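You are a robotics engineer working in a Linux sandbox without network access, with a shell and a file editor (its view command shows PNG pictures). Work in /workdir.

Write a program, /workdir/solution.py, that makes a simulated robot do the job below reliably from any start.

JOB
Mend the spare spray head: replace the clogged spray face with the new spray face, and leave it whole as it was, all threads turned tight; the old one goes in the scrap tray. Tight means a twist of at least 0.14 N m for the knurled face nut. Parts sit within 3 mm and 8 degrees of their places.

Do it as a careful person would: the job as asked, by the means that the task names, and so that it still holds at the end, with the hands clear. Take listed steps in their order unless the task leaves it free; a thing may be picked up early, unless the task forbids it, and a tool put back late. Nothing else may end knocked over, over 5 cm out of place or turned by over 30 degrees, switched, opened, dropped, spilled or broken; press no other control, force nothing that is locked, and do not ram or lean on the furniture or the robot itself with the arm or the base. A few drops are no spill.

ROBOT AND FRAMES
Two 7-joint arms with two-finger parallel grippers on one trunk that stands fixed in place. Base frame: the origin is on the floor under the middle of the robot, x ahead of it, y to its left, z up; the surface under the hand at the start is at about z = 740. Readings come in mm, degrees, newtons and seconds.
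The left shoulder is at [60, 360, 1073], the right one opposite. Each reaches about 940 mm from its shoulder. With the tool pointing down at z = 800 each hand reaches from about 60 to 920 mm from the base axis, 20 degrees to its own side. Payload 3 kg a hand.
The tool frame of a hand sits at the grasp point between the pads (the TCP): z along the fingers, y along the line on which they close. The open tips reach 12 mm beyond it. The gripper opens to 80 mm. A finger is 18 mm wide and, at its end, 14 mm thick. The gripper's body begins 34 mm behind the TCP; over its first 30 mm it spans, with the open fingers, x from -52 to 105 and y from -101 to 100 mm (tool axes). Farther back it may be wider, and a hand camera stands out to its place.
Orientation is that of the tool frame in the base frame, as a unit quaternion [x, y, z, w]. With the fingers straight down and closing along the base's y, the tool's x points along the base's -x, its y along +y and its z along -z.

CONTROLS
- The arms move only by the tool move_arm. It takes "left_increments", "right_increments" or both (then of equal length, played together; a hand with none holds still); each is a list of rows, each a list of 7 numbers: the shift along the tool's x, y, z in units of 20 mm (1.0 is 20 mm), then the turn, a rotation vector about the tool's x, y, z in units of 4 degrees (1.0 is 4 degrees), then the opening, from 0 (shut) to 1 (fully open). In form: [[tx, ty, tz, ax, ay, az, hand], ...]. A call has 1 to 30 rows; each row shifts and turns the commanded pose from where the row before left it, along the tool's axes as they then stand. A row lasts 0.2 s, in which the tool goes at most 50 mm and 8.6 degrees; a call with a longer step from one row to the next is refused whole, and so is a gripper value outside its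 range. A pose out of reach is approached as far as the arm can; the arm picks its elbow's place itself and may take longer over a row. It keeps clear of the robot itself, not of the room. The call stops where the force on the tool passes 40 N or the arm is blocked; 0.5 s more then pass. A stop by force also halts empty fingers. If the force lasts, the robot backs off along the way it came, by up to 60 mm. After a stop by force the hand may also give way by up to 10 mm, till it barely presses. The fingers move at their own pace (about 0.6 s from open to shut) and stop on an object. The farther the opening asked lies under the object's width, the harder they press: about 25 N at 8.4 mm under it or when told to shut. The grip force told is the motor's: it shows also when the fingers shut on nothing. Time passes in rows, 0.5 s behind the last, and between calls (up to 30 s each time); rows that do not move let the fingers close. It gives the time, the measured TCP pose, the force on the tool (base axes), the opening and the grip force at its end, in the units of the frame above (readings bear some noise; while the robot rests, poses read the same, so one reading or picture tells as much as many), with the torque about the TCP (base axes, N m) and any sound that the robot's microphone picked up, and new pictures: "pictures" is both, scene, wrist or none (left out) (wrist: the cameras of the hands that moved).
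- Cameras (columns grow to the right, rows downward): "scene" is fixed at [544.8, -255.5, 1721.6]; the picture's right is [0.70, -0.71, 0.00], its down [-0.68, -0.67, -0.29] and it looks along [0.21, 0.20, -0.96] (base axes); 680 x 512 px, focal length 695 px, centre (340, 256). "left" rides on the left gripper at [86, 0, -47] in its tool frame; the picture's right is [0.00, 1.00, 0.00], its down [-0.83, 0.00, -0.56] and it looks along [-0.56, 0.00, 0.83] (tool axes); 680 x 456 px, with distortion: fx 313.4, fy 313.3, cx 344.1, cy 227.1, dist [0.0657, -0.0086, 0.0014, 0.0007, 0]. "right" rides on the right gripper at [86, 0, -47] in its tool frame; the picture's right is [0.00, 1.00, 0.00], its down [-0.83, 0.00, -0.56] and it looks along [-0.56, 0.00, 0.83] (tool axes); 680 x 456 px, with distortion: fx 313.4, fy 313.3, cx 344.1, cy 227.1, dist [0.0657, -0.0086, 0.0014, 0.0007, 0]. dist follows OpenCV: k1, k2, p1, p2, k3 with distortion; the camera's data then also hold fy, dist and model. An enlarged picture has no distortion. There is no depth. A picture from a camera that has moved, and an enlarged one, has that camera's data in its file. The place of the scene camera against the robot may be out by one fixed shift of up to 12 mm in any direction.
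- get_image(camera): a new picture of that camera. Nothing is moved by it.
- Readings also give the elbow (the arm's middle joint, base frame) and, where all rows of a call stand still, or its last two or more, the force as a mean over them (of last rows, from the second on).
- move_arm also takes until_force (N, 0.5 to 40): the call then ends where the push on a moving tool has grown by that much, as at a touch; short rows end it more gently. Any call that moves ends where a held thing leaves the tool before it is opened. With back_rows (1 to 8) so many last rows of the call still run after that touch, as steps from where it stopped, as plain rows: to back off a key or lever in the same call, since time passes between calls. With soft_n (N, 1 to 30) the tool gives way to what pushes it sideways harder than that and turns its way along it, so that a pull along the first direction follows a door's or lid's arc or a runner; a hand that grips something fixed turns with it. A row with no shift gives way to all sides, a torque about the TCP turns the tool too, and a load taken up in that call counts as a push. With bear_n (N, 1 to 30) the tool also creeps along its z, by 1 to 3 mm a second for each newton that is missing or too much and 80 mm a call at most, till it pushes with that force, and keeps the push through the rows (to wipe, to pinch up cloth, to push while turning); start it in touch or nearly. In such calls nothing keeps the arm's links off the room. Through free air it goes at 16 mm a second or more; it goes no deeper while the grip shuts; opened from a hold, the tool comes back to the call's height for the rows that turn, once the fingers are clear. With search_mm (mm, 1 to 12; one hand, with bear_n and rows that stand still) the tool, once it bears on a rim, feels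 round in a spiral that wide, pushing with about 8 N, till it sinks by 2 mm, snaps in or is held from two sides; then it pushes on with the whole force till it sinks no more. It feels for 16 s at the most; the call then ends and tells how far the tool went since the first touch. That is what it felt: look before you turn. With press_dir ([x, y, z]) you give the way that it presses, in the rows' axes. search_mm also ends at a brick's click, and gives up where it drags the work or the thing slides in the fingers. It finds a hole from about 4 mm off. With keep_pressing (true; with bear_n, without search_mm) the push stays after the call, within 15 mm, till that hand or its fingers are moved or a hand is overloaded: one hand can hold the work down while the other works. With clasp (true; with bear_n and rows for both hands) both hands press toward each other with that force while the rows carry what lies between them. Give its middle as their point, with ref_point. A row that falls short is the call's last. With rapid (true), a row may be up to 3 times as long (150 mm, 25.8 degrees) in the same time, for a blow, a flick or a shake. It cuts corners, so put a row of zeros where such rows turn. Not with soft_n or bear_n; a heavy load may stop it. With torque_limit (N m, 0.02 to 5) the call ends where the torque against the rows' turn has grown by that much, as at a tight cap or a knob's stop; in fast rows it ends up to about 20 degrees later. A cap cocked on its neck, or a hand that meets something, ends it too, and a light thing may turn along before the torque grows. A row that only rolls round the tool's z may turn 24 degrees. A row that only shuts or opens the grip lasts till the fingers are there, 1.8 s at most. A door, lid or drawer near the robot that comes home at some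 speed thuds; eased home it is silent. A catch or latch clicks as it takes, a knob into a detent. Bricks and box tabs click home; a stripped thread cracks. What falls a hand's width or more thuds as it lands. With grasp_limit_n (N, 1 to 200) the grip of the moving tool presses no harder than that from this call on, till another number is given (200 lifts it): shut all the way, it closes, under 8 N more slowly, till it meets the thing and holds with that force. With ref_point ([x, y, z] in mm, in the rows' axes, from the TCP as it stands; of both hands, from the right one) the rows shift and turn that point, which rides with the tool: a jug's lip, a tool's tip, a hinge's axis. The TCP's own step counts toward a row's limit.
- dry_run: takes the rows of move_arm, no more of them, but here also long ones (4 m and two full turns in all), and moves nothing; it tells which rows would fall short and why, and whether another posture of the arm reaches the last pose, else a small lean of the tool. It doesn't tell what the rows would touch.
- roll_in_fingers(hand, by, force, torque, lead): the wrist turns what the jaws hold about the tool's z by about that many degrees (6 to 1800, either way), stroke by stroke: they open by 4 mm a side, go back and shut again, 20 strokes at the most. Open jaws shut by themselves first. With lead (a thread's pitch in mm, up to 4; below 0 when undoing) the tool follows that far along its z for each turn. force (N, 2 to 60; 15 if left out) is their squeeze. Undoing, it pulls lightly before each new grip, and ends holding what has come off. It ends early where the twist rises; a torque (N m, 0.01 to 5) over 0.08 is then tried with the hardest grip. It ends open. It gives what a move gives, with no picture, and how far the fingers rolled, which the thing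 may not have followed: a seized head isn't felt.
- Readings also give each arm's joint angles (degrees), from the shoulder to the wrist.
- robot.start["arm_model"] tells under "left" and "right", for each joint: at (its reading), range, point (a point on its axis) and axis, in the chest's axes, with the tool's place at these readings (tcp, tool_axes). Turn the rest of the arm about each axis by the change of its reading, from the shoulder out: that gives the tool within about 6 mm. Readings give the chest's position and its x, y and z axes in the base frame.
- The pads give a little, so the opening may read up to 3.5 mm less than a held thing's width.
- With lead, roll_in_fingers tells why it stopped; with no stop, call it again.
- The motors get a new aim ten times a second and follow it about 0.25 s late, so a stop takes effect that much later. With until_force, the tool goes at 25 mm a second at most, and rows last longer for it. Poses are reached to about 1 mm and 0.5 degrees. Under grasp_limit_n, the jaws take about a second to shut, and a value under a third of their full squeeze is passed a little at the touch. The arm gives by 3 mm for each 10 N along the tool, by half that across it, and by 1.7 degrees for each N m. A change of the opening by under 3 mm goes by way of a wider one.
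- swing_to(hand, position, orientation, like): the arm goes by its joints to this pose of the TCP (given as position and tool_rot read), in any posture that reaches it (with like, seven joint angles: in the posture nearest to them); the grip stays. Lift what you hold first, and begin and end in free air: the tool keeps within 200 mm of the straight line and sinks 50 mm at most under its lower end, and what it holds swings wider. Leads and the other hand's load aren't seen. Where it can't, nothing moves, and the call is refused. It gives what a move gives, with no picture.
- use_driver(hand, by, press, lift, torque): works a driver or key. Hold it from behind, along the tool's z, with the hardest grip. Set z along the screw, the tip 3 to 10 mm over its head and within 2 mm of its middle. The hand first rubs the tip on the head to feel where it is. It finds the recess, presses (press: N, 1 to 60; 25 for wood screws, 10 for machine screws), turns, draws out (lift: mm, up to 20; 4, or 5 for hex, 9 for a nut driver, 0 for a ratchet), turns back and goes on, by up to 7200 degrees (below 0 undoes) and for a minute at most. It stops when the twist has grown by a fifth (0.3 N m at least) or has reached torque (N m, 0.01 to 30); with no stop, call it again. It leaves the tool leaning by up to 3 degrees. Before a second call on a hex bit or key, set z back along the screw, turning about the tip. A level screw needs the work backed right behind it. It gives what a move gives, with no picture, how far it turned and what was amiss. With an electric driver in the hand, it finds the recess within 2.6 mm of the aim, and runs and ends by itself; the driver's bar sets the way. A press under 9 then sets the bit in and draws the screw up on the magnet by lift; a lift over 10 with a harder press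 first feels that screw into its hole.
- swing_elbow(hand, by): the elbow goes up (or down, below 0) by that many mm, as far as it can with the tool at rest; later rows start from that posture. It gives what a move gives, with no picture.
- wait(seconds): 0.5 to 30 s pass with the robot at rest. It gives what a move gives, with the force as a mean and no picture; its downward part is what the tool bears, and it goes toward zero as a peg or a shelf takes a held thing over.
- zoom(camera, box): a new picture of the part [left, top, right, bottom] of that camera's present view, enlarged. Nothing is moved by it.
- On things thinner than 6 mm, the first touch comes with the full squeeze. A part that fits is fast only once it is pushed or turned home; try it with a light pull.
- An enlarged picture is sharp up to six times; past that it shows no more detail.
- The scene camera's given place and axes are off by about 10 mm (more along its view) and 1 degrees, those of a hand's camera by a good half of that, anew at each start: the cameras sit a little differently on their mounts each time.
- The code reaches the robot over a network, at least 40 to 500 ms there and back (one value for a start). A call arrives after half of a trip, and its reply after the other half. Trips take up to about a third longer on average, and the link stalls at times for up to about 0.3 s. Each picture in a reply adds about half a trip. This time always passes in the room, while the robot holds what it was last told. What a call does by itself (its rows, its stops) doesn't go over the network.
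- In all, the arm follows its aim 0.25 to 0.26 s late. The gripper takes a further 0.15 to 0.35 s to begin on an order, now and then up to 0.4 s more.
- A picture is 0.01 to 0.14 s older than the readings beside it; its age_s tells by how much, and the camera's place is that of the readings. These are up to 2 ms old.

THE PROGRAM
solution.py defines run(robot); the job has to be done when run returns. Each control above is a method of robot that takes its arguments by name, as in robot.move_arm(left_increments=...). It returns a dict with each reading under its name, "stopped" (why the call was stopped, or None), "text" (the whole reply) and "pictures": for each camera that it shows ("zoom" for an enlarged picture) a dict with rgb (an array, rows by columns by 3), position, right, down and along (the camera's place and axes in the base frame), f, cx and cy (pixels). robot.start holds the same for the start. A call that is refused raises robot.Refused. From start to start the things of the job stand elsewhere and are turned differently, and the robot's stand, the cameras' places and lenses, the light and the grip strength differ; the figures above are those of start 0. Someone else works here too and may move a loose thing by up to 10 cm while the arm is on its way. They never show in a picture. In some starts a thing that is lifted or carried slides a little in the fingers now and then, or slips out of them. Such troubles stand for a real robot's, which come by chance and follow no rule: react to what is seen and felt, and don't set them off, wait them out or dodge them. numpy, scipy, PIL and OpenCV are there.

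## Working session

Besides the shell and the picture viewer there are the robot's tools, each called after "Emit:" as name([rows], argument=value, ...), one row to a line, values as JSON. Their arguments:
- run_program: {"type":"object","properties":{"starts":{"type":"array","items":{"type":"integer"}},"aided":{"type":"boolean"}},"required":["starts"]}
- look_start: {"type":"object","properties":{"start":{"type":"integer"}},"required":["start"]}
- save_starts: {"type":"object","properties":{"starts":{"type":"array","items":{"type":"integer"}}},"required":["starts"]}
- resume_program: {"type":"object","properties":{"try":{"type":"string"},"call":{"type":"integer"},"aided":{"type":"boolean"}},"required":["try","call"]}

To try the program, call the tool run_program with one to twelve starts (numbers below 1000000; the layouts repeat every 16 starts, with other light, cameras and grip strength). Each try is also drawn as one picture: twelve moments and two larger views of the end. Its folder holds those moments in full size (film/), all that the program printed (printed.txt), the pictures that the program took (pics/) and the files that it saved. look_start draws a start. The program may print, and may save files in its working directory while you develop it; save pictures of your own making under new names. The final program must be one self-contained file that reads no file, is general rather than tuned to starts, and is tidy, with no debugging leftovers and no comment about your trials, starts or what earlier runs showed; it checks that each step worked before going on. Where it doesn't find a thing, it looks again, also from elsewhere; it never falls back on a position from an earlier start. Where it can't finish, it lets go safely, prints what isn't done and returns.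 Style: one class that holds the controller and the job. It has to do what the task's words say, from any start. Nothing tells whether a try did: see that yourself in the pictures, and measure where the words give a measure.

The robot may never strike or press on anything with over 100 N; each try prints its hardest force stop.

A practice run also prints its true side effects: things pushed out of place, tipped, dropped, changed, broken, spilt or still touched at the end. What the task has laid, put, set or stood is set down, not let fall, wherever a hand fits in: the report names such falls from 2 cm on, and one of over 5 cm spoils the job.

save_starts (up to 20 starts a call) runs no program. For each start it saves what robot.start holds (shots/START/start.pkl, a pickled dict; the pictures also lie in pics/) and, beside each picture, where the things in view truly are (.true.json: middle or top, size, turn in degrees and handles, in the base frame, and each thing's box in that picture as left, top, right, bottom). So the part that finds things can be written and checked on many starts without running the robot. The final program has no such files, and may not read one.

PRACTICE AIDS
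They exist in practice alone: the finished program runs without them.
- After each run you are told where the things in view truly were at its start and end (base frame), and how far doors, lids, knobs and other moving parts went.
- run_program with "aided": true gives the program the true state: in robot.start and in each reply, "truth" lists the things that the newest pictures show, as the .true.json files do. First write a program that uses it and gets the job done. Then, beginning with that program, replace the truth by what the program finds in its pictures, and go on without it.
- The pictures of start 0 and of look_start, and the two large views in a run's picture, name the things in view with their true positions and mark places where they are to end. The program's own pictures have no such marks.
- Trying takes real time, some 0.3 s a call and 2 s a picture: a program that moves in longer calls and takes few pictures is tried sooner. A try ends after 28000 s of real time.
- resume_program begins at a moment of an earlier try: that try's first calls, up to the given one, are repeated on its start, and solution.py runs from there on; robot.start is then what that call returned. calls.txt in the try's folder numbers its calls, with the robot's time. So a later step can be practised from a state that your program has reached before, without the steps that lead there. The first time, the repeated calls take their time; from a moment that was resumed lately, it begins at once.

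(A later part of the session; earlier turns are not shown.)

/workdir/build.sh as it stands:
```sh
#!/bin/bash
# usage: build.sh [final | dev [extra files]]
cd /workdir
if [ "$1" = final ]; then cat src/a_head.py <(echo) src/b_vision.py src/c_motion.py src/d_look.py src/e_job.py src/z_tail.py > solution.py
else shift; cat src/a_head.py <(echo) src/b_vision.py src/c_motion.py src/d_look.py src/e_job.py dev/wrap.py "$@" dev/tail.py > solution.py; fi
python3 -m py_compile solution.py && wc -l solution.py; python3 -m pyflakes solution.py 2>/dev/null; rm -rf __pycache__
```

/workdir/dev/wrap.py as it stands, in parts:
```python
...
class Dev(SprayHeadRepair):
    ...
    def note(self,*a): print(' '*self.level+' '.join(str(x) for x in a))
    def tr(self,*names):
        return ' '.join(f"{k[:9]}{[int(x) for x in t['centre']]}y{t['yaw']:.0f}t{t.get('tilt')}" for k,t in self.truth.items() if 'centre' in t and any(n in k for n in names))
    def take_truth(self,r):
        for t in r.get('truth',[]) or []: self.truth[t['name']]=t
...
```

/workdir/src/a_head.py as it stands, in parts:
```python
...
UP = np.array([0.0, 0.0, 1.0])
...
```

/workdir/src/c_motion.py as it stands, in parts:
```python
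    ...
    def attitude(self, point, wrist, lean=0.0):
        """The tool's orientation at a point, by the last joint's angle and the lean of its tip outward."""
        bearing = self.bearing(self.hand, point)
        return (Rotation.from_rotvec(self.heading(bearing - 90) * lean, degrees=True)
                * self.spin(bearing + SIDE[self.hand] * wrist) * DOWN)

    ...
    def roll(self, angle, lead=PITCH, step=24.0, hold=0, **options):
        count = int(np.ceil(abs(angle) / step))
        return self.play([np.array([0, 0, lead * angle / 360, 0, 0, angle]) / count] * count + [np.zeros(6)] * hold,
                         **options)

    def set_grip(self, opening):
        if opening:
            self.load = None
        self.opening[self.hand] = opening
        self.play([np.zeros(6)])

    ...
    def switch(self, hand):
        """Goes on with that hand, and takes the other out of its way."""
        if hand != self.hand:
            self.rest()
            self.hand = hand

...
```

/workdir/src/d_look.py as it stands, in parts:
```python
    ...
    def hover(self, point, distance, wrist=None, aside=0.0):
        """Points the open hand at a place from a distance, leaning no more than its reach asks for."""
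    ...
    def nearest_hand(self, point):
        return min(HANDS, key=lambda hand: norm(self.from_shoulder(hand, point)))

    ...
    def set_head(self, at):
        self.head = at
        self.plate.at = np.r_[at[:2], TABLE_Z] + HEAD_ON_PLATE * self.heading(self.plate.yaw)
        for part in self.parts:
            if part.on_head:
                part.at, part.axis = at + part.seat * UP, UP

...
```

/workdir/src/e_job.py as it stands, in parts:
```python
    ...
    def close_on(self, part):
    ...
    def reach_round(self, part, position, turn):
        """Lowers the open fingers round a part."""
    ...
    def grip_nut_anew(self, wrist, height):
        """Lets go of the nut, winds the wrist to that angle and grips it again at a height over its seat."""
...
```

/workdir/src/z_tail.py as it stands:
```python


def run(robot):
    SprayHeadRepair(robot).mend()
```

View /workdir/runs/008_start6/film.png

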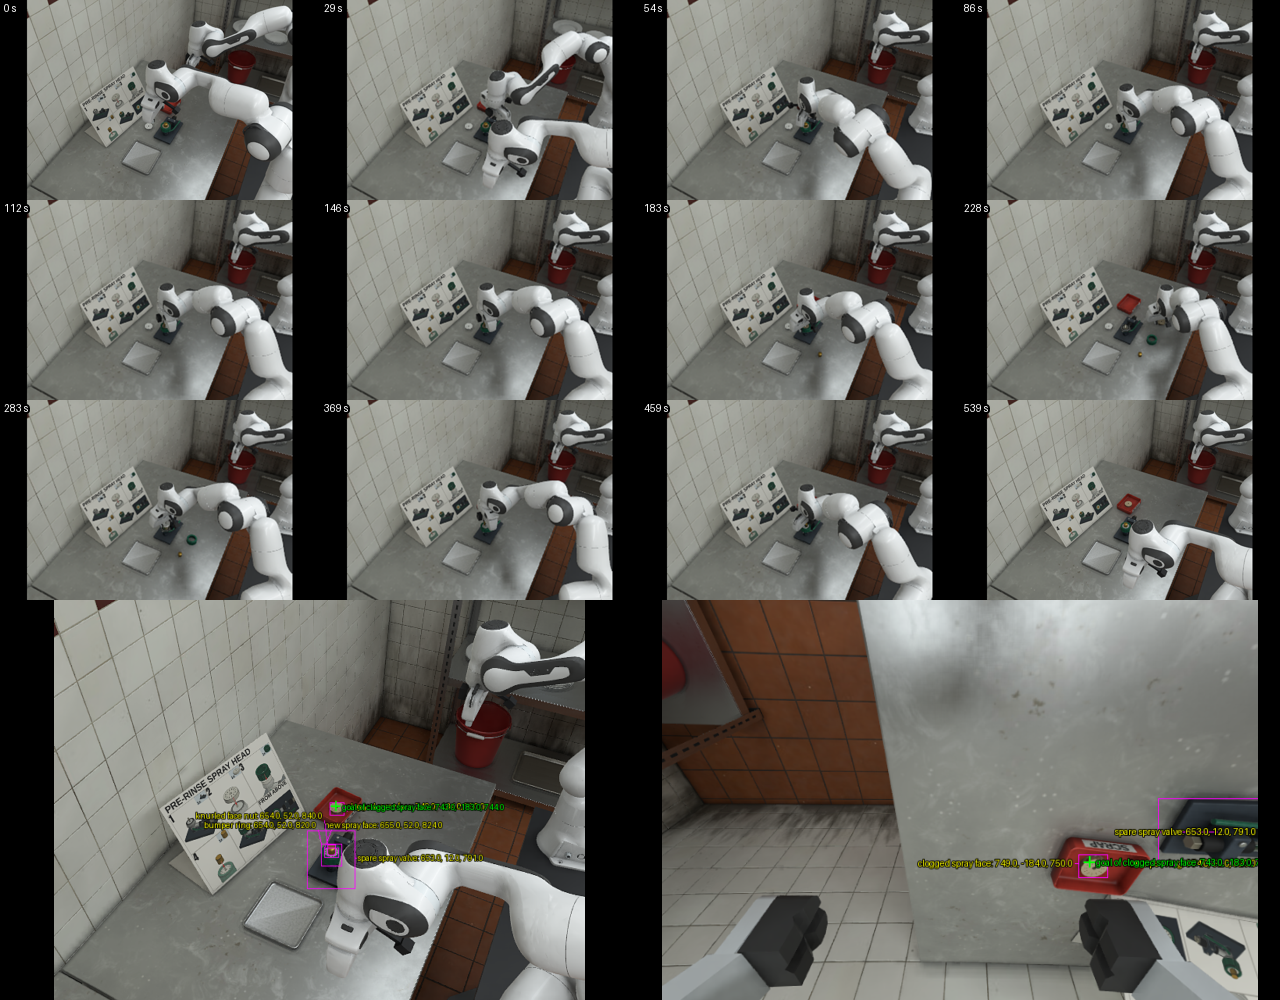

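```bash
cd /workdir && awk '/> lower_onto_head new/{u=1} u' runs/008_start6/printed.txt | sed -e 's/spare spr\[[^]]*\]y[-0-9]*t0//' -e 's/; the commanded pose.*$//' -e 's/stopped in row/STOP/' -e "s/\['left_mean force.*//" -e 's/\[1.44.*true/ true/' -e 's/ (left hand): the force on the tool changed by as much as was asked//' -e 's/ o[0-9.]* g[0-9.]* j[-0-9,]*//' | grep -v "view \|close_on\|> \(hover\|measure\|read\|fit_out\|plan\)" | cut -c1-150 | awk '/> fit_nut/{n=1} {if(n&&/ n(1|10) l/&&!/hear|STOP/) next; print}'
```

```text
 > lower_onto_head new spray face 0 12.00 -6
  . t279 n23 l 654.0,51.9,890.5 e-0.1,-0.1,-27 F-0.2,-0.2,0.2 Tz-0.02   new spray[654, 52, 883]y-172t0
  < measure_head None [654.6, 51.8, 830.0] true  new spray[654, 52, 883]y-172t0 bumper ri[499, 21, 754]y-92t0 knurled f[521, 143, 750]y153t0 clogged s
  < measure_load None offset [0.5, -0.1, 7.2][-0.0, -0.0, -1.0] at [653.6, 52.0, 883.3] true new spray[654, 52, 883]y-172t0 cpu0.1
  . t281 n5 l 655.9,51.8,858.3 e-0.1,-0.1,-28 F-0.6,-0.3,-0.6 Tz-0.01   new spray[655, 52, 851]y-172t0
  . t282 n1 l 655.7,51.8,857.4 e-0.3,-0.3,-27 F0.0,0.4,0.3 Tz0.0   new spray[655, 52, 850]y-172t0
  . t283 n1 l 654.6,51.1,858.2 e-0.3,-0.3,-27 F0.3,0.1,-0.1 Tz0.0   new spray[654, 51, 851]y-172t0
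  . t284 n1 l 654.4,51.8,858.0 e-0.1,-0.0,-28 F0.2,-0.8,-0.8 Tz0.04   new spray[654, 52, 851]y-172t0
  . t285 n1 l 654.4,51.8,858.1 e-0.1,-0.1,-28 F0.8,-0.1,0.5 Tz0.01   new spray[654, 52, 851]y-172t0
  . t285 n1 l 655.3,52.0,859.1 e-0.3,-0.3,-27 F-0.1,-1.2,-0.2 Tz-0.01   new spray[655, 52, 852]y-172t0
  . t286 n1 l 655.6,51.8,857.6 e-0.3,-0.3,-28 F-0.4,-0.2,0.0 Tz0.01   new spray[655, 52, 850]y-172t0
  . t290 n15 l 655.6,51.8,831.3 e-0.3,-0.3,-28 F-0.3,-0.2,0.6 Tz0.02 STOP 15
 > press 10
  . t291 n3 l 655.6,51.7,831.3 e-0.3,-0.3,-28 F-0.2,0.1,-0.1 Tz0.03   new spray[655, 52, 824]y-172t0
  . t292 n1 l 655.6,51.7,831.3 e-0.3,-0.3,-28 F-2.0,0.5,4.6 Tz-0.03   new spray[655, 52, 824]y-172t0
  . t293 n3 l 655.6,51.7,831.3 e-0.3,-0.3,-28 F-1.5,0.9,3.8 Tz-0.02   new spray[655, 52, 824]y-172t0
  . t294 n1 l 655.6,51.7,831.3 e-0.3,-0.3,-28 F-2.9,0.1,7.9 Tz0.01   new spray[655, 52, 824]y-172t0
  . t295 n3 l 655.6,51.7,831.3 e-0.3,-0.3,-28 F-3.5,1.7,8.1 Tz0.0   new spray[655, 52, 824]y-172t0
  . t296 n1 l 655.6,51.7,831.3 e-0.3,-0.3,-28 F-2.8,1.3,7.9 Tz-0.02   new spray[655, 52, 824]y-172t0
  . t297 n3 l 655.6,51.7,831.3 e-0.3,-0.3,-28 F-3.0,1.7,7.7 Tz0.04   new spray[655, 52, 824]y-172t0
  . t298 n1 l 655.6,51.7,831.3 e-0.3,-0.3,-28 F-4.4,1.6,10.1 Tz0.0   new spray[655, 52, 824]y-172t0
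  . t299 n3 l 655.6,51.7,831.3 e-0.3,-0.3,-28 F-4.1,1.7,9.8 Tz-0.05   new spray[655, 52, 824]y-172t0
 > let_go_on_head new spray face
  . t301 n3 l 655.6,51.6,831.3 e-0.3,-0.4,-28 F-4.3,2.1,9.4 Tz-0.02   new spray[655, 52, 824]y-172t0
  . t301 n1 l 655.6,51.6,831.3 e-0.3,-0.4,-28 F-2.8,0.7,6.4 Tz-0.02   new spray[655, 52, 824]y-172t0
  . t303 n1 l 655.6,51.7,831.3 e-0.3,-0.3,-28 F-0.4,-0.1,0.4 Tz0.0  
  . t304 n2 l 655.6,50.2,865.7 e-0.3,-0.3,-28 F-0.5,0.1,-0.7 Tz0.03  
   . t305 n2 l 655.5,52.5,895.5 e-0.0,0.1,-27 F0.2,0.6,-0.2 Tz0.0  
  < measure_head None [655.7, 51.8, 830.0] true  new spray[655, 52, 824]y-172t0 bumper ri[499, 21, 754]y-92t0 knurled f[521, 143, 750]y153t0 clogged s
> fit_ring
 > fetch bumper ring
  > pick_up bumper ring left
   < plan_grasp {hand=left position=[500.1, 20.5, 755.5] room=20}  cpu0.3
   . t308 n8 l 499.8,22.2,816.4 e0.3,-0.2,-30 F0.3,-0.2,0.7 Tz-0.01  
    < fit_outline {at=[499.5, 21.1, 754.0] axis=[0.0, -0.0, 1.0] fit=0.87}  cpu0.2
   < read_part True [499.5, 21.1, 754.0][0.0, 0.0, 1.0] true bumper ri[499, 21, 754]y-92t0 cpu0.3
   . t310 n3 l 499.7,20.7,788.1 e-0.1,0.1,-30 F-0.3,-0.6,0.3 Tz-0.02  
   . t312 n7 l 498.7,19.6,756.9 e-0.1,0.1,-30 F-0.2,0.2,-0.1 Tz-0.01  
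   . t312 n1 l 499.1,21.0,755.7 e-0.1,0.1,-30 F0.1,0.0,-0.6 Tz0.02  
    . t314 n1 l 499.4,21.1,755.7 e0.1,-0.1,-30 F0.1,-0.1,0.1 Tz-0.02  
   . t315 n2 l 499.4,20.8,786.4 e0.1,-0.1,-30 F0.1,0.1,-0.4 Tz-0.03   bumper ri[500, 21, 785]y-92t0
 > lower_onto_head bumper ring 0 0 -10
  . t318 n13 l 657.6,53.2,917.5 e-0.1,-0.0,-28 F0.1,0.0,-0.5 Tz0.02   bumper ri[658, 53, 916]y-89t0
  < measure_head None [656.2, 51.7, 830.0] true  new spray[655, 52, 824]y-172t0 bumper ri[658, 53, 916]y-89t0 knurled f[521, 143, 750]y153t0 clogged s
   < fit_outline {at=[658.5, 52.8, 915.1] axis=[0.02, -0.01, 1.0] fit=0.69}  cpu0.3
  < measure_load None offset [-0.9, 0.1, 2.4][-0.02, -0.0, -1.0] at [658.5, 52.8, 915.1] true bumper ri[658, 53, 916]y-89t0 cpu0.3
  . t321 n8 l 654.0,51.2,848.0 e-0.1,-0.7,-27 F0.4,-0.7,-0.7 Tz0.03   bumper ri[654, 51, 846]y-89t1
  . t322 n1 l 655.9,51.9,849.4 e0.1,-1.4,-28 F0.6,-0.6,0.1 Tz0.03   bumper ri[656, 52, 848]y-89t1
  . t323 n1 l 654.6,53.0,849.0 e0.1,-0.7,-27 F-0.3,0.4,-1.2 Tz-0.01   bumper ri[655, 53, 847]y-89t1
  . t324 n1 l 655.1,51.8,850.1 e0.1,-0.7,-27 F-0.3,-0.9,-0.3 Tz0.0   bumper ri[655, 52, 848]y-89t1
  . t325 n1 l 655.1,51.9,849.0 e-0.3,-1.1,-27 F-0.1,0.1,-0.8 Tz0.0   bumper ri[655, 52, 847]y-89t1
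  . t326 n15 l 656.2,52.4,845.2 e-0.3,-1.1,-27 F-1.6,0.1,0.1 Tz0.01 STOP 4
  . t331 n3 l 654.2,52.0,821.6 e0.0,-0.1,-27 F-1.3,0.4,4.0 Tz0.01 the left tool went since the first touch: [-1.8, -0.4, -23.0] | heard: snap | STOP 3
 > press 25
  . t332 n3 l 654.2,52.0,821.6 e0.0,-0.1,-27 F0.6,-0.3,0.3 Tz-0.02   bumper ri[655, 52, 820]y-89t0
  . t333 n1 l 654.2,52.0,821.6 e0.0,-0.1,-27 F-1.5,0.4,4.6 Tz0.0   bumper ri[655, 52, 820]y-89t0
  . t334 n3 l 654.2,52.0,821.6 e0.0,-0.1,-27 F-1.2,0.8,4.0 Tz0.01   bumper ri[655, 52, 820]y-89t0
  . t335 n1 l 654.2,52.0,821.6 e0.0,-0.1,-27 F-4.1,1.6,7.5 Tz0.03   bumper ri[655, 52, 820]y-89t0
  . t336 n3 l 654.2,52.0,821.6 e-0.1,-0.1,-27 F-3.3,1.9,8.0 Tz0.03   bumper ri[655, 52, 820]y-89t0
  . t337 n1 l 654.2,52.0,821.6 e-0.1,-0.1,-27 F-4.9,2.6,11.9 Tz0.03   bumper ri[655, 52, 820]y-89t0
  . t338 n3 l 654.3,52.0,821.6 e-0.1,-0.1,-27 F-4.9,2.7,11.9 Tz0.11   bumper ri[655, 52, 820]y-89t0
  . t339 n1 l 654.3,52.0,821.6 e-0.1,-0.1,-27 F-6.4,4.2,16.2 Tz0.04   bumper ri[655, 52, 820]y-89t0
  . t340 n3 l 654.3,52.0,821.6 e-0.1,-0.1,-27 F-6.3,3.6,16.0 Tz0.05   bumper ri[655, 52, 820]y-89t0
  . t341 n1 l 654.3,51.9,821.6 e-0.1,-0.1,-27 F-8.0,4.0,20.1 Tz0.05   bumper ri[655, 52, 820]y-89t0
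  . t342 n3 l 654.3,51.9,821.6 e-0.1,-0.2,-27 F-7.9,4.7,19.9 Tz0.03   bumper ri[655, 52, 820]y-89t0
  . t343 n1 l 654.3,51.9,821.6 e-0.1,-0.2,-27 F-9.5,6.3,23.8 Tz0.05   bumper ri[655, 52, 820]y-89t0
  . t344 n3 l 654.3,51.9,821.5 e-0.3,-0.4,-27 F-10.0,5.5,23.5 Tz0.02   bumper ri[655, 52, 820]y-89t0
  . t345 n1 l 654.3,51.9,821.5 e-0.3,-0.4,-27 F-10.1,5.6,23.2 Tz0.06   bumper ri[655, 52, 820]y-89t0
  . t347 n3 l 654.4,51.9,821.5 e-0.3,-0.4,-27 F-9.5,5.6,23.7 Tz0.02   bumper ri[655, 52, 820]y-89t0
 > let_go_on_head bumper ring
  . t348 n3 l 654.4,51.9,821.5 e-0.1,-0.4,-27 F-9.7,5.4,23.3 Tz0.03   bumper ri[655, 52, 820]y-89t0
  . t349 n1 l 654.4,51.9,821.5 e-0.1,-0.4,-27 F-5.2,3.2,11.6 Tz0.04   bumper ri[655, 52, 820]y-89t0
  . t350 n1 l 654.3,51.9,821.4 e-0.1,-0.4,-27 F0.2,-0.1,0.3 Tz0.03  
  . t352 n3 l 654.5,51.0,864.5 e0.2,0.1,-27 F-0.5,0.1,0.5 Tz0.03  
   . t353 n2 l 656.0,50.9,895.3 e-0.1,-0.2,-27 F0.4,0.5,0.4 Tz0.03  
  < measure_head None [655.2, 51.9, 830.0] true  new spray[655, 52, 824]y-173t0 bumper ri[655, 52, 820]y-89t0 knurled f[521, 143, 750]y153t0 clogged s
> fit_nut
 > fetch knurled face nut
  > pick_up knurled face nut left
   < plan_grasp {hand=left position=[520.0, 140.3, 759.0] room=20}  cpu0.2
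   . t355 n8 l 521.2,141.9,819.7 e-0.1,0.2,-70 F0.0,0.2,0.5 Tz-0.01  
    < fit_outline {at=[521.4, 142.9, 750.5] axis=[-0.0, -0.0, 1.0] fit=0.99}  cpu0.1
   < read_part True [521.4, 142.9, 750.5][0.0, 0.0, 1.0] true knurled f[521, 143, 750]y153t0 cpu0.1
   . t357 n4 l 520.3,142.7,781.3 e-0.1,-0.2,-70 F-0.8,-0.8,0.7 Tz0.02  
   . t359 n5 l 521.2,143.8,759.6 e-0.1,-0.2,-70 F-0.1,-0.3,0.1 Tz-0.03  
   . t362 n2 l 520.2,143.4,789.0 e0.4,0.4,-70 F-0.3,0.4,-1.0 Tz-0.04   knurled f[520, 143, 781]y152t0
 > lower_onto_head knurled face nut 75.00 12.00 16.50
  . t367 n18 l 656.7,51.2,890.1 e-0.1,0.4,47 F-0.2,-0.6,-0.3 Tz0.02   knurled f[657, 51, 882]y-90t1
  < measure_head None [655.4, 52.2, 830.0] true  new spray[655, 52, 824]y-173t0 bumper ri[655, 52, 820]y-89t0 knurled f[657, 51, 882]y-90t1 clogged s[
   < fit_outline {at=[657.1, 51.5, 881.7] axis=[0.04, 0.05, 1.0] fit=0.78}  cpu0.2
  < measure_load None offset [-0.5, -0.0, 8.4][-0.05, 0.0, -1.0] at [657.1, 51.5, 881.7] true knurled f[657, 51, 882]y-90t1 cpu0.2
  . t369 n4 l 653.8,51.6,863.2 e0.1,-3.3,48 F-0.1,-0.3,-0.4 Tz-0.02   knurled f[655, 52, 855]y-89t4
  . t372 n6 l 654.6,51.5,859.2 e0.1,-3.2,48 F0.3,0.1,-0.5 Tz0.02 STOP 5
  . t377 n3 l 654.1,51.7,854.1 e0.3,-2.8,47 F-0.3,0.2,6.2 Tz-0.01 the left tool went since the first touch: [-0.6, 0.6, -4.6] | STOP 3 (left hand): it
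 > press 3
  . t378 n3 l 654.1,51.7,854.1 e0.3,-2.8,47 F0.8,-0.7,-0.1 Tz0.04   knurled f[654, 52, 846]y-89t0
  . t380 n3 l 654.1,51.7,854.1 e0.1,-2.8,47 F0.1,-0.1,0.8 Tz-0.01   knurled f[654, 52, 846]y-89t0
  . t382 n3 l 654.1,51.7,854.1 e0.1,-2.8,47 F-0.5,0.1,2.5 Tz0.01   knurled f[654, 52, 846]y-89t0
 . t385 n12 l 654.4,51.7,853.1 e-1.8,1.3,167 F1.1,-2.2,1.6 Tz-0.01   knurled f[654, 52, 846]y31t0
 . t389 n11 l 654.1,52.3,851.8 e0.2,-3.0,48 F0.6,-0.1,-0.2 Tz-0.01  
 . t396 n12 l 653.4,52.0,853.0 e0.1,-0.1,167 F-8.5,2.6,0.7 Tz0.0   knurled f[654, 52, 845]y152t0
 . t400 n11 l 655.1,52.0,853.8 e-0.2,-0.1,49 F-0.1,0.0,-0.2 Tz0.0  
 . t405 n12 l 653.7,52.3,853.1 e0.0,0.0,168 F-5.8,3.2,2.7 Tz-0.03   knurled f[654, 52, 844]y-89t0
 . t414 n12 l 652.9,52.3,851.7 e0.0,0.0,168 F-9.6,2.6,2.9 Tz0.0   knurled f[654, 52, 844]y31t0
 . t418 n11 l 655.5,51.5,851.0 e-0.1,0.0,49 F0.2,-0.3,-0.1 Tz-0.03  
 . t423 n12 l 652.9,52.4,852.0 e-0.1,-0.1,167 F-7.4,2.5,1.2 Tz-0.04   knurled f[654, 52, 843]y151t0
 . t428 n11 l 655.4,52.3,851.1 e0.0,0.0,49 F0.1,-0.1,-0.2 Tz0.01  
 . t432 n12 l 653.2,52.5,850.3 e-0.1,-0.1,168 F-5.6,0.6,0.3 Tz0.02   knurled f[654, 52, 842]y-90t0
 . t436 n11 l 655.7,52.7,850.3 e0.2,-0.4,49 F0.7,-0.4,0.5 Tz-0.02  
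 . t441 n12 l 653.8,52.2,849.2 e-0.2,-0.3,168 F-4.8,-1.6,-0.2 Tz0.03   knurled f[654, 52, 842]y30t0
 . t450 n12 l 653.2,52.4,850.1 e0.0,0.0,167 F-8.6,2.7,3.7 Tz-0.01   knurled f[654, 52, 841]y152t0
 . t455 n11 l 654.7,52.7,849.5 e-0.5,-0.2,48 F-0.1,-0.2,0.4 Tz-0.02  
 . t459 n12 l 653.7,52.2,848.8 e-0.1,0.2,168 F-9.5,2.8,4.7 Tz-0.11 STOP 12 (left hand): the torque grew by the amount asked
 > tighten
  . t467 n5 l 655.0,52.4,848.3 e0.0,-0.3,42 F-2.7,1.9,0.6 Tz0.09   knurled f[654, 52, 840]y-92t0
  torque [0.05, 0.03]  knurled f[654, 52, 840]y-92t0 
  . t470 n5 l 655.0,52.4,848.2 e-0.1,-0.2,37 F-4.7,1.9,1.2 Tz0.09   knurled f[654, 52, 840]y-97t0
  torque [0.02, 0.08]  knurled f[654, 52, 840]y-97t0 
  . t474 n5 l 655.1,52.4,848.1 e-0.0,-0.1,33 F-1.1,-0.3,0.6 Tz0.19   knurled f[654, 52, 840]y-101t0
  torque [0.1, 0.01]  knurled f[654, 52, 840]y-101t0 
  . t478 n5 l 654.9,52.4,848.2 e-0.0,-0.1,27 F0.0,-0.5,0.6 Tz0.15   knurled f[654, 52, 840]y-104t0
  torque [0.16, 0.12]  knurled f[654, 52, 840]y-104t0 
  . t482 n5 l 655.1,52.4,848.2 e-0.0,-0.1,22 F0.4,-0.4,0.6 Tz0.28   knurled f[654, 52, 840]y-105t0
  torque [0.08, 0.04]  knurled f[654, 52, 840]y-105t0 
  . t486 n5 l 655.1,52.3,848.2 e-0.0,-0.1,17 F2.5,-0.1,0.0 Tz0.12   knurled f[654, 52, 840]y-105t0
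  torque [-0.06, 0.04]  knurled f[654, 52, 840]y-105t0 
  . t490 n5 l 654.7,52.2,848.2 e-0.0,-0.1,12 F-0.2,0.6,0.1 Tz0.1   knurled f[654, 52, 840]y-106t0
  torque [0.09, 0.04]  knurled f[654, 52, 840]y-106t0 
  . t494 n5 l 655.1,52.2,848.2 e0.0,0.0,7 F-0.3,-0.9,0.3 Tz0.08   knurled f[654, 52, 840]y-106t0
  torque [-0.09, -0.03]  knurled f[654, 52, 840]y-106t0 
  . t498 n5 l 655.0,52.1,848.2 e0.0,0.0,2 F0.1,0.4,0.4 Tz-0.05   knurled f[654, 52, 840]y-106t0
  torque [0.02, -0.11]  knurled f[654, 52, 840]y-106t0 
  . t502 n5 l 655.0,52.1,848.2 e0.0,0.0,-2 F0.1,-1.3,-0.3 Tz0.29   knurled f[654, 52, 840]y-106t0
  torque [-0.02, 0.02]  knurled f[654, 52, 840]y-106t0 
  . t506 n5 l 655.1,52.0,848.2 e0.0,0.0,-8 F-0.0,0.3,0.1 Tz0.35   knurled f[654, 52, 840]y-107t0
  torque [0.22, 0.21]  knurled f[654, 52, 840]y-107t0 
  . t510 n5 l 655.2,51.9,848.2 e0.0,0.0,-12 F0.5,-1.2,0.2 Tz0.2   knurled f[654, 52, 840]y-107t0
  torque [0.21, -0.04]  knurled f[654, 52, 840]y-107t0 
  . t513 n5 l 654.9,51.9,848.2 e0.0,-0.1,-17 F1.6,-2.1,0.2 Tz0.09   knurled f[654, 52, 840]y-107t0
  torque [-0.07, 0.01]  knurled f[654, 52, 840]y-107t0 
  . t518 n5 l 654.4,52.1,848.2 e0.0,-0.1,-23 F-0.6,-0.8,-0.5 Tz-0.08   knurled f[654, 52, 840]y-107t0
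  torque [-0.06, -0.13]  knurled f[654, 52, 840]y-107t0 
  . t522 n5 l 655.0,51.7,848.2 e0.0,0.0,-28 F-2.7,-1.9,-3.4 Tz0.06   knurled f[654, 52, 840]y-107t0
  torque [0.03, 0.01]  knurled f[654, 52, 840]y-107t0 
  . t526 n5 l 655.3,51.4,848.1 e0.0,0.0,-33 F-0.4,-1.3,-3.9 Tz0.2   knurled f[654, 52, 840]y-107t0
  torque [0.17, 0.14]  knurled f[654, 52, 840]y-107t0 
 > let_go_on_head knurled face nut
  . t530 n3 l 655.3,51.4,848.2 e0.0,0.0,-33 F-0.1,-0.5,-4.3 Tz0.11   knurled f[654, 52, 840]y-108t0
  . t533 n2 l 654.7,51.0,869.6 e0.0,0.0,-33 F-0.1,0.4,-0.1 Tz-0.03  
   . t535 n2 l 655.8,51.4,893.7 e-0.0,0.1,-27 F1.0,0.3,-0.1 Tz0.0  
  < measure_head None [655.3, 52.0, 830.0] true  new spray[655, 52, 824]y-173t0 bumper ri[654, 52, 820]y-88t0 knurled f[654, 52, 840]y-108t0 clogged s
. t539 n17 l 418.4,431.2,1080.6 e0.5,-0.5,0 F0.3,0.6,0.2 Tz0.01  
```

```bash
cd /workdir && cat > dev/exp_twist.py <<'EOF'

def _mend(self):
    self.take_truth(self.state)
    T=self.truth; self.head=np.r_[T['clogged spray face']['centre'][:2],830.]
    self.plate=Record(yaw=T['spare spray valve']['yaw']); self.set_head(self.head)
    self.hand=self.main=self.nearest_hand(self.head)
    o='left' if self.hand=='right' else 'right'
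    self.hand=o; self.switch(self.main)
    self.hover(self.head,60,-45); nut=self.nut
    self.reach_round(nut,nut.at+nut.grip*UP,self.attitude(self.head,-45)); self.close_on(nut)
    def regrip():
        self.set_grip(30); self.close_on(nut)
    def probe(way,limits,angle=36):
        for t in limits:
            self.note('PROBE',way,t); s=self.roll(way*angle,step=3,torque_limit=t)
            if not s: break
            regrip()
    probe(-1,(0.08,0.12,0.16,0.2,0.25))
    self.roll(-30); regrip()
    self.roll(120,step=6,torque_limit=0.08); regrip()
    probe(1,(0.12,0.16,0.2,0.25,0.3,0.4))
    self.grip_nut_anew(-45,0)
    probe(-1,(0.08,0.12,0.16,0.2,0.25,0.3))
    self.roll(-30)
    self.set_grip(30)
    r=self.robot.roll_in_fingers(hand=self.hand,by=200,force=15,torque=0.2,lead=1); self.state=r; self.take_truth(r)
    self.note('RIF',[l for l in r['text'].split('\n') if not l.startswith(('left','right','chest'))],self.tr('nut'))
    self.close_on(nut)
    probe(-1,(0.08,0.12,0.16,0.2,0.25,0.3))
Dev.mend=_mend
EOF
./build.sh dev dev/exp_twist.py
```

```text
1187 solution.py
```

Emit:
run_program(starts=[1,6], aided=true)

```text
start 1: the program ran to its end; ended at 128 s after 74 calls; force stops 0; side effects: sh nut is still touched; picture: runs/009_start1/film.png
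truly, at the start (base frame, mm): spare spray valve middle [613.0, -89.0, 791.0], turned -86.0 degrees; new spray face middle [731.0, -86.0, 746.0], turned -29.0 degrees; bumper ring middle [610.0, -49.0, 820.0], turned -86.0 degrees; knurled face nut middle [610.0, -49.0, 840.0], turned -86.0 degrees; clogged spray face middle [610.0, -49.0, 824.0], turned -86.0 degrees; scrap top [752.0, -329.0, 744.0], turned -106.0 degrees; scrap tray middle [752.0, -329.0, 756.0], turned -106.0 degrees; spare parts pan middle [705.0, 150.0, 747.0], turned -90.0 degrees
truly, at the end (base frame, mm): spare spray valve middle [613.0, -89.0, 791.0], turned -86.0 degrees; new spray face middle [731.0, -86.0, 746.0], turned -29.0 degrees; bumper ring middle [610.0, -49.0, 820.0], turned -86.0 degrees; knurled face nut middle [610.0, -49.0, 841.0], turned -54.0 degrees; clogged spray face middle [610.0, -49.0, 824.0], turned -86.0 degrees; scrap top [752.0, -329.0, 744.0], turned -106.0 degrees; spare parts pan middle [705.0, 150.0, 747.0], turned -90.0 degrees; scrap tray middle [752.0, -329.0, 756.0], turned -106.0 degrees; spray head leaflet middle [963.0, -121.0, 873.0], turned -85.0 degrees
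0.0 j-8,109,86  spare spr[613, -89, 791]y-86t0
> close_on knurled face nut
 . t113 n1 r 610.3,-48.8,849.1 e0.1,-0.1,-61 F0.0,-0.1,0.1 Tz0.03 o21.5 g25.7 j-8,109,86  spare spr[613, -89, 791]y-86t0
< close_on None offset [0.1, 0.0, 8.4][-0.0, 0.0, -1.0] at [610.3, -48.7, 840.7] true knurled f[610, -49, 840]y-91t0 cpu0.0
PROBE -1 0.12
. t114 n12 r 610.3,-48.7,849.1 e0.1,-0.1,-60 F0.4,-0.1,-0.2 Tz0.14 o21.5 g24.9 j-8,109,86 stopped in row 2 (right hand): the torque grew by the amount asked; the commanded pose is now the measured one spare spr[613, -89, 791]y-86t0 knurled f[610, -49, 840]y-91t0
. t115 n1 r 610.3,-48.7,849.1 e-0.0,-0.2,-61 F-0.1,-0.2,0.2 Tz-0.01 o29.4 g0.0 j-8,109,86  spare spr[613, -89, 791]y-86t0
> close_on knurled face nut
 . t116 n1 r 610.3,-48.7,849.1 e-0.0,-0.2,-61 F-0.1,0.1,0.4 Tz0.02 o21.5 g25.4 j-8,109,86  spare spr[613, -89, 791]y-86t0
< close_on None offset [0.1, 0.0, 8.4][-0.0, -0.0, -1.0] at [610.2, -48.6, 840.7] true knurled f[610, -49, 840]y-91t0 cpu0.0
PROBE -1 0.16
. t118 n12 r 609.8,-48.2,849.2 e0.0,-0.3,-56 F0.0,0.8,0.2 Tz0.22 o21.5 g24.7 j-7,109,82 stopped in row 2 (right hand): the torque grew by the amount asked; the commanded pose is now the measured one spare spr[613, -89, 791]y-86t0 knurled f[610, -49, 840]y-91t0
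. t119 n1 r 609.9,-48.2,849.3 e0.0,-0.3,-56 F-0.2,0.2,-0.1 Tz-0.01 o30.6 g0.1 j-8,109,82  spare spr[613, -89, 791]y-86t0
> close_on knurled face nut
 . t120 n1 r 609.8,-48.2,849.2 e0.0,-0.3,-56 F0.0,-0.4,0.5 Tz0.0 o21.8 g24.9 j-8,109,82  spare spr[613, -89, 791]y-86t0
< close_on None offset [0.1, -0.0, 8.4][-0.0, -0.0, -1.0] at [609.7, -48.1, 840.8] true knurled f[610, -49, 840]y-91t0 cpu0.0
PROBE -1 0.2
. t122 n12 r 609.5,-48.0,849.2 e-0.0,-0.3,-45 F0.5,0.0,-0.2 Tz0.15 o21.1 g24.9 j-5,109,72 stopped in row 6 (right hand): the torque grew by the amount asked; the commanded pose is now the measured one spare spr[613, -89, 791]y-86t0 knurled f[610, -49, 840]y-90t0
. t124 n1 r 609.5,-47.9,849.2 e-0.0,-0.3,-45 F-0.0,0.2,0.1 Tz0.0 o30.4 g0.2 j-5,109,72  spare spr[613, -89, 791]y-86t0
> close_on knurled face nut
 . t125 n1 r 609.5,-48.0,849.2 e-0.0,-0.3,-45 F0.1,-0.1,0.3 Tz-0.02 o21.0 g25.0 j-5,109,72  spare spr[613, -89, 791]y-86t0
< close_on None offset [0.1, 0.0, 8.4][-0.0, -0.0, -1.0] at [609.4, -47.9, 840.8] true knurled f[610, -49, 840]y-90t0 cpu0.0
PROBE -1 0.25
. t128 n12 r 609.5,-48.6,849.5 e0.0,-0.2,-9 F-0.4,0.2,-0.2 Tz0.01 o21.0 g24.9 j1,109,40  spare spr[613, -89, 791]y-86t0 knurled f[610, -49, 841]y-54t0

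start 6: the program ran to its end; ended at 102 s after 65 calls; force stops 0; side effects: sh nut is still touched; picture: runs/009_start6/film.png
truly, at the start (base frame, mm): spare spray valve middle [654.0, 12.0, 791.0], turned -92.0 degrees; new spray face middle [776.0, 39.0, 746.0], turned 25.0 degrees; bumper ring middle [655.0, 52.0, 820.0], turned -92.0 degrees; knurled face nut middle [655.0, 52.0, 840.0], turned -92.0 degrees; clogged spray face middle [655.0, 52.0, 824.0], turned -92.0 degrees; scrap top [743.0, -183.0, 744.0], turned -97.0 degrees; scrap tray middle [743.0, -183.0, 756.0], turned -97.0 degrees; spare parts pan middle [705.0, 250.0, 747.0], turned -90.0 degrees
truly, at the end (base frame, mm): spare spray valve middle [653.0, 12.0, 791.0], turned -92.0 degrees; new spray face middle [776.0, 39.0, 746.0], turned 25.0 degrees; bumper ring middle [655.0, 52.0, 820.0], turned -92.0 degrees; knurled face nut middle [655.0, 52.0, 841.0], turned -54.0 degrees; clogged spray face middle [655.0, 52.0, 824.0], turned -92.0 degrees; scrap top [743.0, -183.0, 744.0], turned -97.0 degrees; spare parts pan middle [705.0, 250.0, 747.0], turned -90.0 degrees; scrap tray middle [743.0, -183.0, 756.0], turned -97.0 degrees; spray head leaflet middle [972.0, 60.0, 873.0], turned -102.0 degrees
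 t76 n1 l 654.4,52.4,849.1 e-0.1,0.1,-55 F-0.2,-0.3,0.1 Tz-0.02 o30.3 g0.1 j12,99,-22  spare spr[654, 12, 791]y-92t0
> close_on knurled face nut
 . t77 n1 l 654.4,52.4,849.1 e-0.1,0.1,-55 F-0.0,0.1,0.0 Tz-0.06 o21.2 g38.0 j12,99,-22  spare spr[654, 12, 791]y-92t0
< close_on None offset [0.1, -0.0, 8.7][0.0, 0.0, -1.0] at [654.3, 52.5, 840.4] true knurled f[655, 52, 840]y-102t0 cpu0.0
. t78 n2 l 654.3,52.1,849.2 e0.0,0.0,-25 F0.3,-0.7,0.0 Tz-0.03 o21.1 g38.4 j6,99,5  spare spr[654, 12, 791]y-92t0 knurled f[655, 52, 840]y-75t0
. t80 n1 l 654.3,52.1,849.2 e0.0,0.0,-25 F-0.4,0.1,0.1 Tz-0.01 o30.2 g0.1 j6,99,5  spare spr[654, 12, 791]y-92t0
RIF ['time: 90.6', 'fingers rolled: 200.0', 'strokes: 2'] knurled f[655, 52, 840]y-95t0
> close_on knurled face nut
 . t92 n1 l 654.3,52.3,849.8 e-0.0,-0.3,135 F0.6,0.0,-0.1 Tz-0.04 o21.1 g38.1 j41,97,-176  spare spr[653, 12, 791]y-92t0
< close_on None offset [0.1, 0.0, 9.3][-0.01, -0.0, -1.0] at [654.2, 52.1, 840.5] true knurled f[655, 52, 840]y-95t0 cpu0.0
PROBE -1 0.08
. t93 n12 l 654.3,52.3,849.8 e0.0,-0.1,135 F0.0,-0.6,-0.1 Tz0.17 o21.1 g37.9 j41,97,-176 stopped in row 2 (left hand): the torque grew by the amount asked; the commanded pose is now the measured one spare spr[653, 12, 791]y-92t0 knurled f[655, 52, 840]y-93t0
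. t94 n1 l 654.3,52.3,849.8 e0.0,-0.1,135 F-0.2,0.2,0.0 Tz-0.02 o30.4 g0.1 j41,97,-176  spare spr[653, 12, 791]y-92t0
> close_on knurled face nut
 . t95 n1 l 654.3,52.3,849.7 e-0.1,-0.0,135 F0.1,-0.1,0.1 Tz0.01 o20.9 g37.9 j41,97,-176  spare spr[653, 12, 791]y-92t0
< close_on None offset [0.1, 0.0, 9.2][-0.01, -0.01, -1.0] at [654.3, 52.3, 840.5] true knurled f[655, 52, 840]y-93t0 cpu0.0
PROBE -1 0.12
. t96 n12 l 654.3,52.3,849.8 e0.0,-0.1,137 F-0.8,-0.5,1.1 Tz0.11 o21.0 g38.1 j41,97,-174 stopped in row 2 (left hand): the torque grew by the amount asked; the commanded pose is now the measured one spare spr[653, 12, 791]y-92t0 knurled f[655, 52, 840]y-90t0
. t97 n1 l 654.3,52.3,849.8 e0.0,-0.1,136 F-0.1,0.1,0.3 Tz0.01 o29.7 g0.1 j41,97,-175  spare spr[653, 12, 791]y-92t0
> close_on knurled face nut
 . t99 n1 l 654.3,52.3,849.7 e0.0,-0.1,136 F-0.1,-0.0,-0.2 Tz0.01 o21.1 g37.9 j41,97,-175  spare spr[653, 12, 791]y-92t0
< close_on None offset [0.1, -0.0, 9.1][-0.01, -0.01, -1.0] at [654.3, 52.3, 840.6] true knurled f[655, 52, 840]y-91t0 cpu0.0
PROBE -1 0.16
. t102 n12 l 654.2,52.1,849.8 e-0.1,-0.1,172 F1.8,-2.0,2.1 Tz-0.02 o21.1 g37.9 j35,98,-142  spare spr[653, 12, 791]y-92t0 knurled f[655, 52, 841]y-54t0
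```

```bash
cd /workdir; ls -la --time-style=full-iso runs/*/calls.txt | tail -3; for d in runs/009* runs/010*; do echo $d; grep -v "close_on\| n1 " $d/printed.txt | sed -e 's/spare spr\[[^]]*\]//' -e 's/; the commanded pose.*one//' -e 's/stopped in row/STOP/' -e 's/ (.*hand): the torque grew by the amount asked//' -e 's/ j[-0-9,]*//' | cut -c1-420; done
```

```text
-rw-r--r-- 1 agent agent 6688 1970-01-01 00:00:00.000000000 +0000 runs/008_start6/calls.txt
-rw-r--r-- 1 agent agent 1415 1970-01-01 00:00:00.000000000 +0000 runs/009_start1/calls.txt
-rw-r--r-- 1 agent agent 1230 1970-01-01 00:00:00.000000000 +0000 runs/009_start6/calls.txt
runs/009_start1
. t3 n13 l 420.5,430.2,1081.0 e0.0,0.0,0 F0.1,-1.1,0.6 Tz-0.01 o79.9 g0.2  y-86t0
> hover [610.0, -49.0, 830.0] 60 -45
 . t6 n12 r 610.7,-49.2,890.3 e-0.1,0.1,74 F-0.2,-0.8,-0.3 Tz0.0 o79.7 g0.1  y-86t0
. t8 n2 r 609.6,-49.0,871.1 e-0.1,0.1,74 F0.0,0.9,0.0 Tz-0.01 o42.1 g0.0  y-86t0
. t10 n5 r 609.7,-49.2,850.6 e0.2,-0.3,74 F-0.4,-0.3,0.3 Tz0.03 o42.1 g0.1  y-86t0
PROBE -1 0.08
. t13 n12 r 610.2,-49.0,849.2 e-0.1,0.1,76 F0.4,-0.5,0.0 Tz0.16 o21.0 g25.4 STOP 2 y-86t0 knurled f[610, -49, 840]y-88t0
PROBE -1 0.12
. t17 n12 r 610.3,-48.9,849.1 e-0.2,-0.0,77 F-0.1,0.1,-0.5 Tz0.13 o21.2 g24.8 STOP 2 y-86t0 knurled f[610, -49, 840]y-88t0
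PROBE -1 0.16
. t20 n12 r 610.3,-48.9,849.2 e0.0,0.0,79 F1.1,0.6,0.1 Tz0.12 o21.2 g24.8 STOP 2 y-86t0 knurled f[610, -49, 840]y-86t0
PROBE -1 0.2
. t26 n12 r 610.4,-48.9,849.2 e-0.1,0.1,115 F-0.2,-0.3,-0.2 Tz0.02 o20.9 g24.7  y-86t0 knurled f[610, -49, 841]y-51t0
. t27 n2 r 610.4,-48.9,849.3 e-0.0,0.1,145 F0.5,-0.2,0.7 Tz0.03 o20.9 g25.4  y-86t0 knurled f[610, -49, 841]y-21t0
. t33 n20 r 610.3,-48.9,849.2 e-0.1,0.1,91 F-0.1,-0.5,0.9 Tz-0.06 o21.1 g25.2 STOP 10 y-86t0 knurled f[610, -49, 840]y-75t0
PROBE 1 0.12
. t36 n12 r 610.3,-48.9,849.2 e-0.0,0.2,86 F-0.5,-0.2,0.5 Tz-0.08 o21.2 g24.8 STOP 3 y-86t0 knurled f[610, -49, 840]y-80t0
PROBE 1 0.16
. t40 n12 r 610.3,-48.9,849.2 e-0.0,0.2,82 F-0.3,0.3,-0.4 Tz-0.03 o21.5 g24.9 STOP 3 y-86t0 knurled f[610, -49, 840]y-84t0
PROBE 1 0.2
. t44 n12 r 610.3,-48.9,849.2 e-0.0,0.2,78 F-0.3,1.3,0.4 Tz-0.16 o20.9 g25.4 STOP 3 y-86t0 knurled f[610, -49, 840]y-88t0
PROBE 1 0.25
. t48 n12 r 610.2,-49.0,849.2 e-0.0,0.2,74 F-1.5,-1.0,1.7 Tz-0.1 o21.2 g25.4 STOP 3 y-86t0 knurled f[610, -49, 840]y-92t0
PROBE 1 0.3
. t52 n12 r 610.3,-48.7,849.2 e0.0,0.0,72 F0.6,0.1,-0.1 Tz0.14 o21.2 g24.4 STOP 3 y-86t0 knurled f[610, -49, 840]y-94t0
PROBE 1 0.4
. t58 n12 r 610.3,-48.8,849.1 e-0.0,-0.1,36 F-1.7,-0.1,0.2 Tz0.19 o21.6 g25.1  y-86t0 knurled f[610, -49, 840]y-95t0
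. t60 n2 r 610.2,-49.2,849.0 e-0.1,0.1,75 F-0.3,-0.5,0.1 Tz0.0 o36.3 g0.0  y-86t0
PROBE -1 0.08
. t62 n12 r 610.1,-49.2,848.9 e-0.1,0.1,75 F-0.7,-0.9,0.5 Tz0.01 o21.3 g24.4 STOP 2 y-86t0 knurled f[610, -49, 840]y-95t0
PROBE -1 0.12
. t66 n12 r 610.1,-49.3,848.9 e0.1,0.1,75 F1.3,0.5,0.3 Tz-0.03 o21.1 g25.0 STOP 2 y-86t0 knurled f[610, -49, 840]y-95t0
PROBE -1 0.16
. t70 n12 r 610.1,-49.3,848.9 e-0.0,0.2,76 F2.2,0.8,-0.4 Tz-0.04 o21.4 g24.9 STOP 2 y-86t0 knurled f[610, -49, 840]y-94t0
PROBE -1 0.2
. t74 n12 r 610.2,-49.3,848.9 e-0.0,0.2,77 F0.8,1.0,0.9 Tz-0.05 o21.3 g25.5 STOP 2 y-86t0 knurled f[610, -49, 840]y-94t0
PROBE -1 0.25
. t77 n12 r 610.3,-48.8,849.0 e-0.0,0.2,79 F1.3,1.9,0.4 Tz0.02 o21.6 g24.8 STOP 3 y-86t0 knurled f[610, -49, 840]y-94t0
PROBE -1 0.3
. t84 n12 r 610.3,-48.8,849.1 e-0.0,0.3,114 F-2.3,1.3,0.2 Tz-0.05 o21.3 g25.0  y-86t0 knurled f[610, -49, 840]y-81t0
. t85 n2 r 610.3,-48.8,849.2 e0.1,0.1,144 F-0.2,-0.1,-0.9 Tz-0.06 o21.3 g24.9  y-86t0 knurled f[610, -49, 841]y-51t0
RIF ['time: 107.5', 'fingers rolled: 200.0', 'strokes: 4'] knurled f[610, -49, 840]y-91t0
PROBE -1 0.08
. t110 n12 r 610.3,-48.7,849.1 e0.1,-0.1,-61 F-0.1,-1.9,0.2 Tz0.12 o21.6 g24.7 STOP 2 y-86t0 knurled f[610, -49, 840]y-91t0
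PROBE -1 0.12
. t114 n12 r 610.3,-48.7,849.1 e0.1,-0.1,-60 F0.4,-0.1,-0.2 Tz0.14 o21.5 g24.9 STOP 2 y-86t0 knurled f[610, -49, 840]y-91t0
PROBE -1 0.16
. t118 n12 r 609.8,-48.2,849.2 e0.0,-0.3,-56 F0.0,0.8,0.2 Tz0.22 o21.5 g24.7 STOP 2 y-86t0 knurled f[610, -49, 840]y-91t0
PROBE -1 0.2
. t122 n12 r 609.5,-48.0,849.2 e-0.0,-0.3,-45 F0.5,0.0,-0.2 Tz0.15 o21.1 g24.9 STOP 6 y-86t0 knurled f[610, -49, 840]y-90t0
PROBE -1 0.25
. t128 n12 r 609.5,-48.6,849.5 e0.0,-0.2,-9 F-0.4,0.2,-0.2 Tz0.01 o21.0 g24.9  y-86t0 knurled f[610, -49, 841]y-54t0
runs/009_start6
. t3 n12 r 420.0,-430.1,1079.6 e0.0,0.0,0 F-0.2,0.7,0.1 Tz0.01 o79.8 g0.1  y-92t0
> hover [655.0, 52.0, 830.0] 60 -45
 . t6 n11 l 654.5,50.4,890.6 e0.3,-0.0,-72 F-0.4,-0.6,0.8 Tz0.01 o80.0 g0.0  y-92t0
. t7 n2 l 655.0,52.8,870.4 e-0.3,0.0,-72 F-1.2,0.7,0.0 Tz-0.04 o42.0 g0.0  y-92t0
. t9 n5 l 654.8,52.3,849.4 e-0.3,0.0,-72 F0.0,0.8,-0.1 Tz0.0 o42.0 g0.1  y-92t0
PROBE -1 0.08
. t11 n12 l 654.4,52.3,849.5 e0.0,0.2,-71 F-1.0,0.4,0.4 Tz0.08 o20.9 g38.2 STOP 2 y-92t0 knurled f[655, 52, 840]y-90t0
PROBE -1 0.12
. t17 n12 l 654.1,52.1,849.6 e-0.1,0.1,-36 F-2.9,-0.5,0.3 Tz-0.02 o21.0 g37.5  y-92t0 knurled f[655, 52, 841]y-54t0
. t18 n2 l 654.0,51.8,849.7 e-0.0,0.1,-6 F-3.5,0.4,-0.3 Tz0.05 o21.0 g38.3  y-92t0 knurled f[655, 52, 841]y-24t0
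. t24 n20 l 654.8,51.8,849.7 e0.0,0.0,-64 F-0.5,-0.5,0.0 Tz-0.05 o21.0 g37.5 STOP 11 y-92t0 knurled f[655, 52, 840]y-80t0
PROBE 1 0.12
. t28 n12 l 654.8,51.8,849.7 e0.0,0.0,-74 F0.6,-0.7,-0.5 Tz-0.15 o21.1 g38.0 STOP 4 y-92t0 knurled f[655, 52, 840]y-89t0
PROBE 1 0.16
. t32 n12 l 654.8,51.8,849.7 e0.0,0.0,-76 F0.0,0.6,-0.5 Tz-0.11 o21.2 g37.8 STOP 3 y-92t0 knurled f[655, 52, 840]y-91t0
PROBE 1 0.2
. t36 n12 l 654.7,51.5,849.3 e0.0,0.0,-81 F-0.6,1.5,0.0 Tz-0.22 o21.1 g37.5 STOP 3 y-92t0 knurled f[655, 52, 840]y-95t0
PROBE 1 0.25
. t39 n12 l 654.7,51.7,849.4 e0.0,0.2,-84 F0.5,1.2,0.1 Tz-0.16 o20.7 g38.2 STOP 3 y-92t0 knurled f[655, 52, 840]y-98t0
PROBE 1 0.3
. t43 n12 l 654.7,51.8,849.4 e0.0,0.2,-87 F1.8,0.4,0.5 Tz-0.11 o21.1 g37.3 STOP 3 y-92t0 knurled f[655, 52, 840]y-100t0
PROBE 1 0.4
. t50 n12 l 654.8,51.8,849.4 e0.0,0.3,-119 F0.8,-0.2,0.3 Tz-0.05 o20.8 g38.0 STOP 12 y-92t0 knurled f[655, 52, 840]y-103t0
. t54 n2 l 655.3,52.0,849.3 e0.3,0.1,-72 F0.0,0.0,0.4 Tz-0.04 o36.2 g0.0  y-92t0
PROBE -1 0.08
. t56 n12 l 654.8,51.7,849.3 e0.2,0.1,-71 F-0.7,-1.2,0.2 Tz0.14 o21.4 g37.7 STOP 2 y-92t0 knurled f[655, 52, 840]y-102t0
PROBE -1 0.12
. t59 n12 l 654.8,51.7,849.3 e0.1,0.1,-71 F-0.5,1.4,1.8 Tz0.21 o21.6 g37.8 STOP 2 y-92t0 knurled f[655, 52, 840]y-103t0
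PROBE -1 0.16
. t63 n12 l 654.8,51.8,849.2 e0.1,0.1,-70 F1.0,0.4,-0.3 Tz0.17 o21.5 g37.9 STOP 2 y-92t0 knurled f[655, 52, 840]y-103t0
PROBE -1 0.2
. t66 n12 l 654.6,52.3,849.2 e-0.1,0.1,-68 F0.8,0.0,-0.2 Tz0.21 o21.3 g37.6 STOP 3 y-92t0 knurled f[655, 52, 840]y-103t0
PROBE -1 0.25
. t71 n12 l 654.4,52.4,849.2 e-0.1,0.1,-57 F-1.3,-0.1,0.3 Tz0.09 o21.0 g38.2 STOP 6 y-92t0 knurled f[655, 52, 840]y-102t0
PROBE -1 0.3
. t75 n12 l 654.4,52.3,849.2 e-0.1,0.1,-55 F0.0,-0.3,-0.1 Tz0.07 o21.2 g37.2 STOP 3 y-92t0 knurled f[655, 52, 840]y-102t0
. t78 n2 l 654.3,52.1,849.2 e0.0,0.0,-25 F0.3,-0.7,0.0 Tz-0.03 o21.1 g38.4  y-92t0 knurled f[655, 52, 840]y-75t0
RIF ['time: 90.6', 'fingers rolled: 200.0', 'strokes: 2'] knurled f[655, 52, 840]y-95t0
PROBE -1 0.08
. t93 n12 l 654.3,52.3,849.8 e0.0,-0.1,135 F0.0,-0.6,-0.1 Tz0.17 o21.1 g37.9 STOP 2 y-92t0 knurled f[655, 52, 840]y-93t0
PROBE -1 0.12
. t96 n12 l 654.3,52.3,849.8 e0.0,-0.1,137 F-0.8,-0.5,1.1 Tz0.11 o21.0 g38.1 STOP 2 y-92t0 knurled f[655, 52, 840]y-90t0
PROBE -1 0.16
. t102 n12 l 654.2,52.1,849.8 e-0.1,-0.1,172 F1.8,-2.0,2.1 Tz-0.02 o21.1 g37.9  y-92t0 knurled f[655, 52, 841]y-54t0
runs/010*grep: runs/010*/printed.txt: No such file or directory
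```

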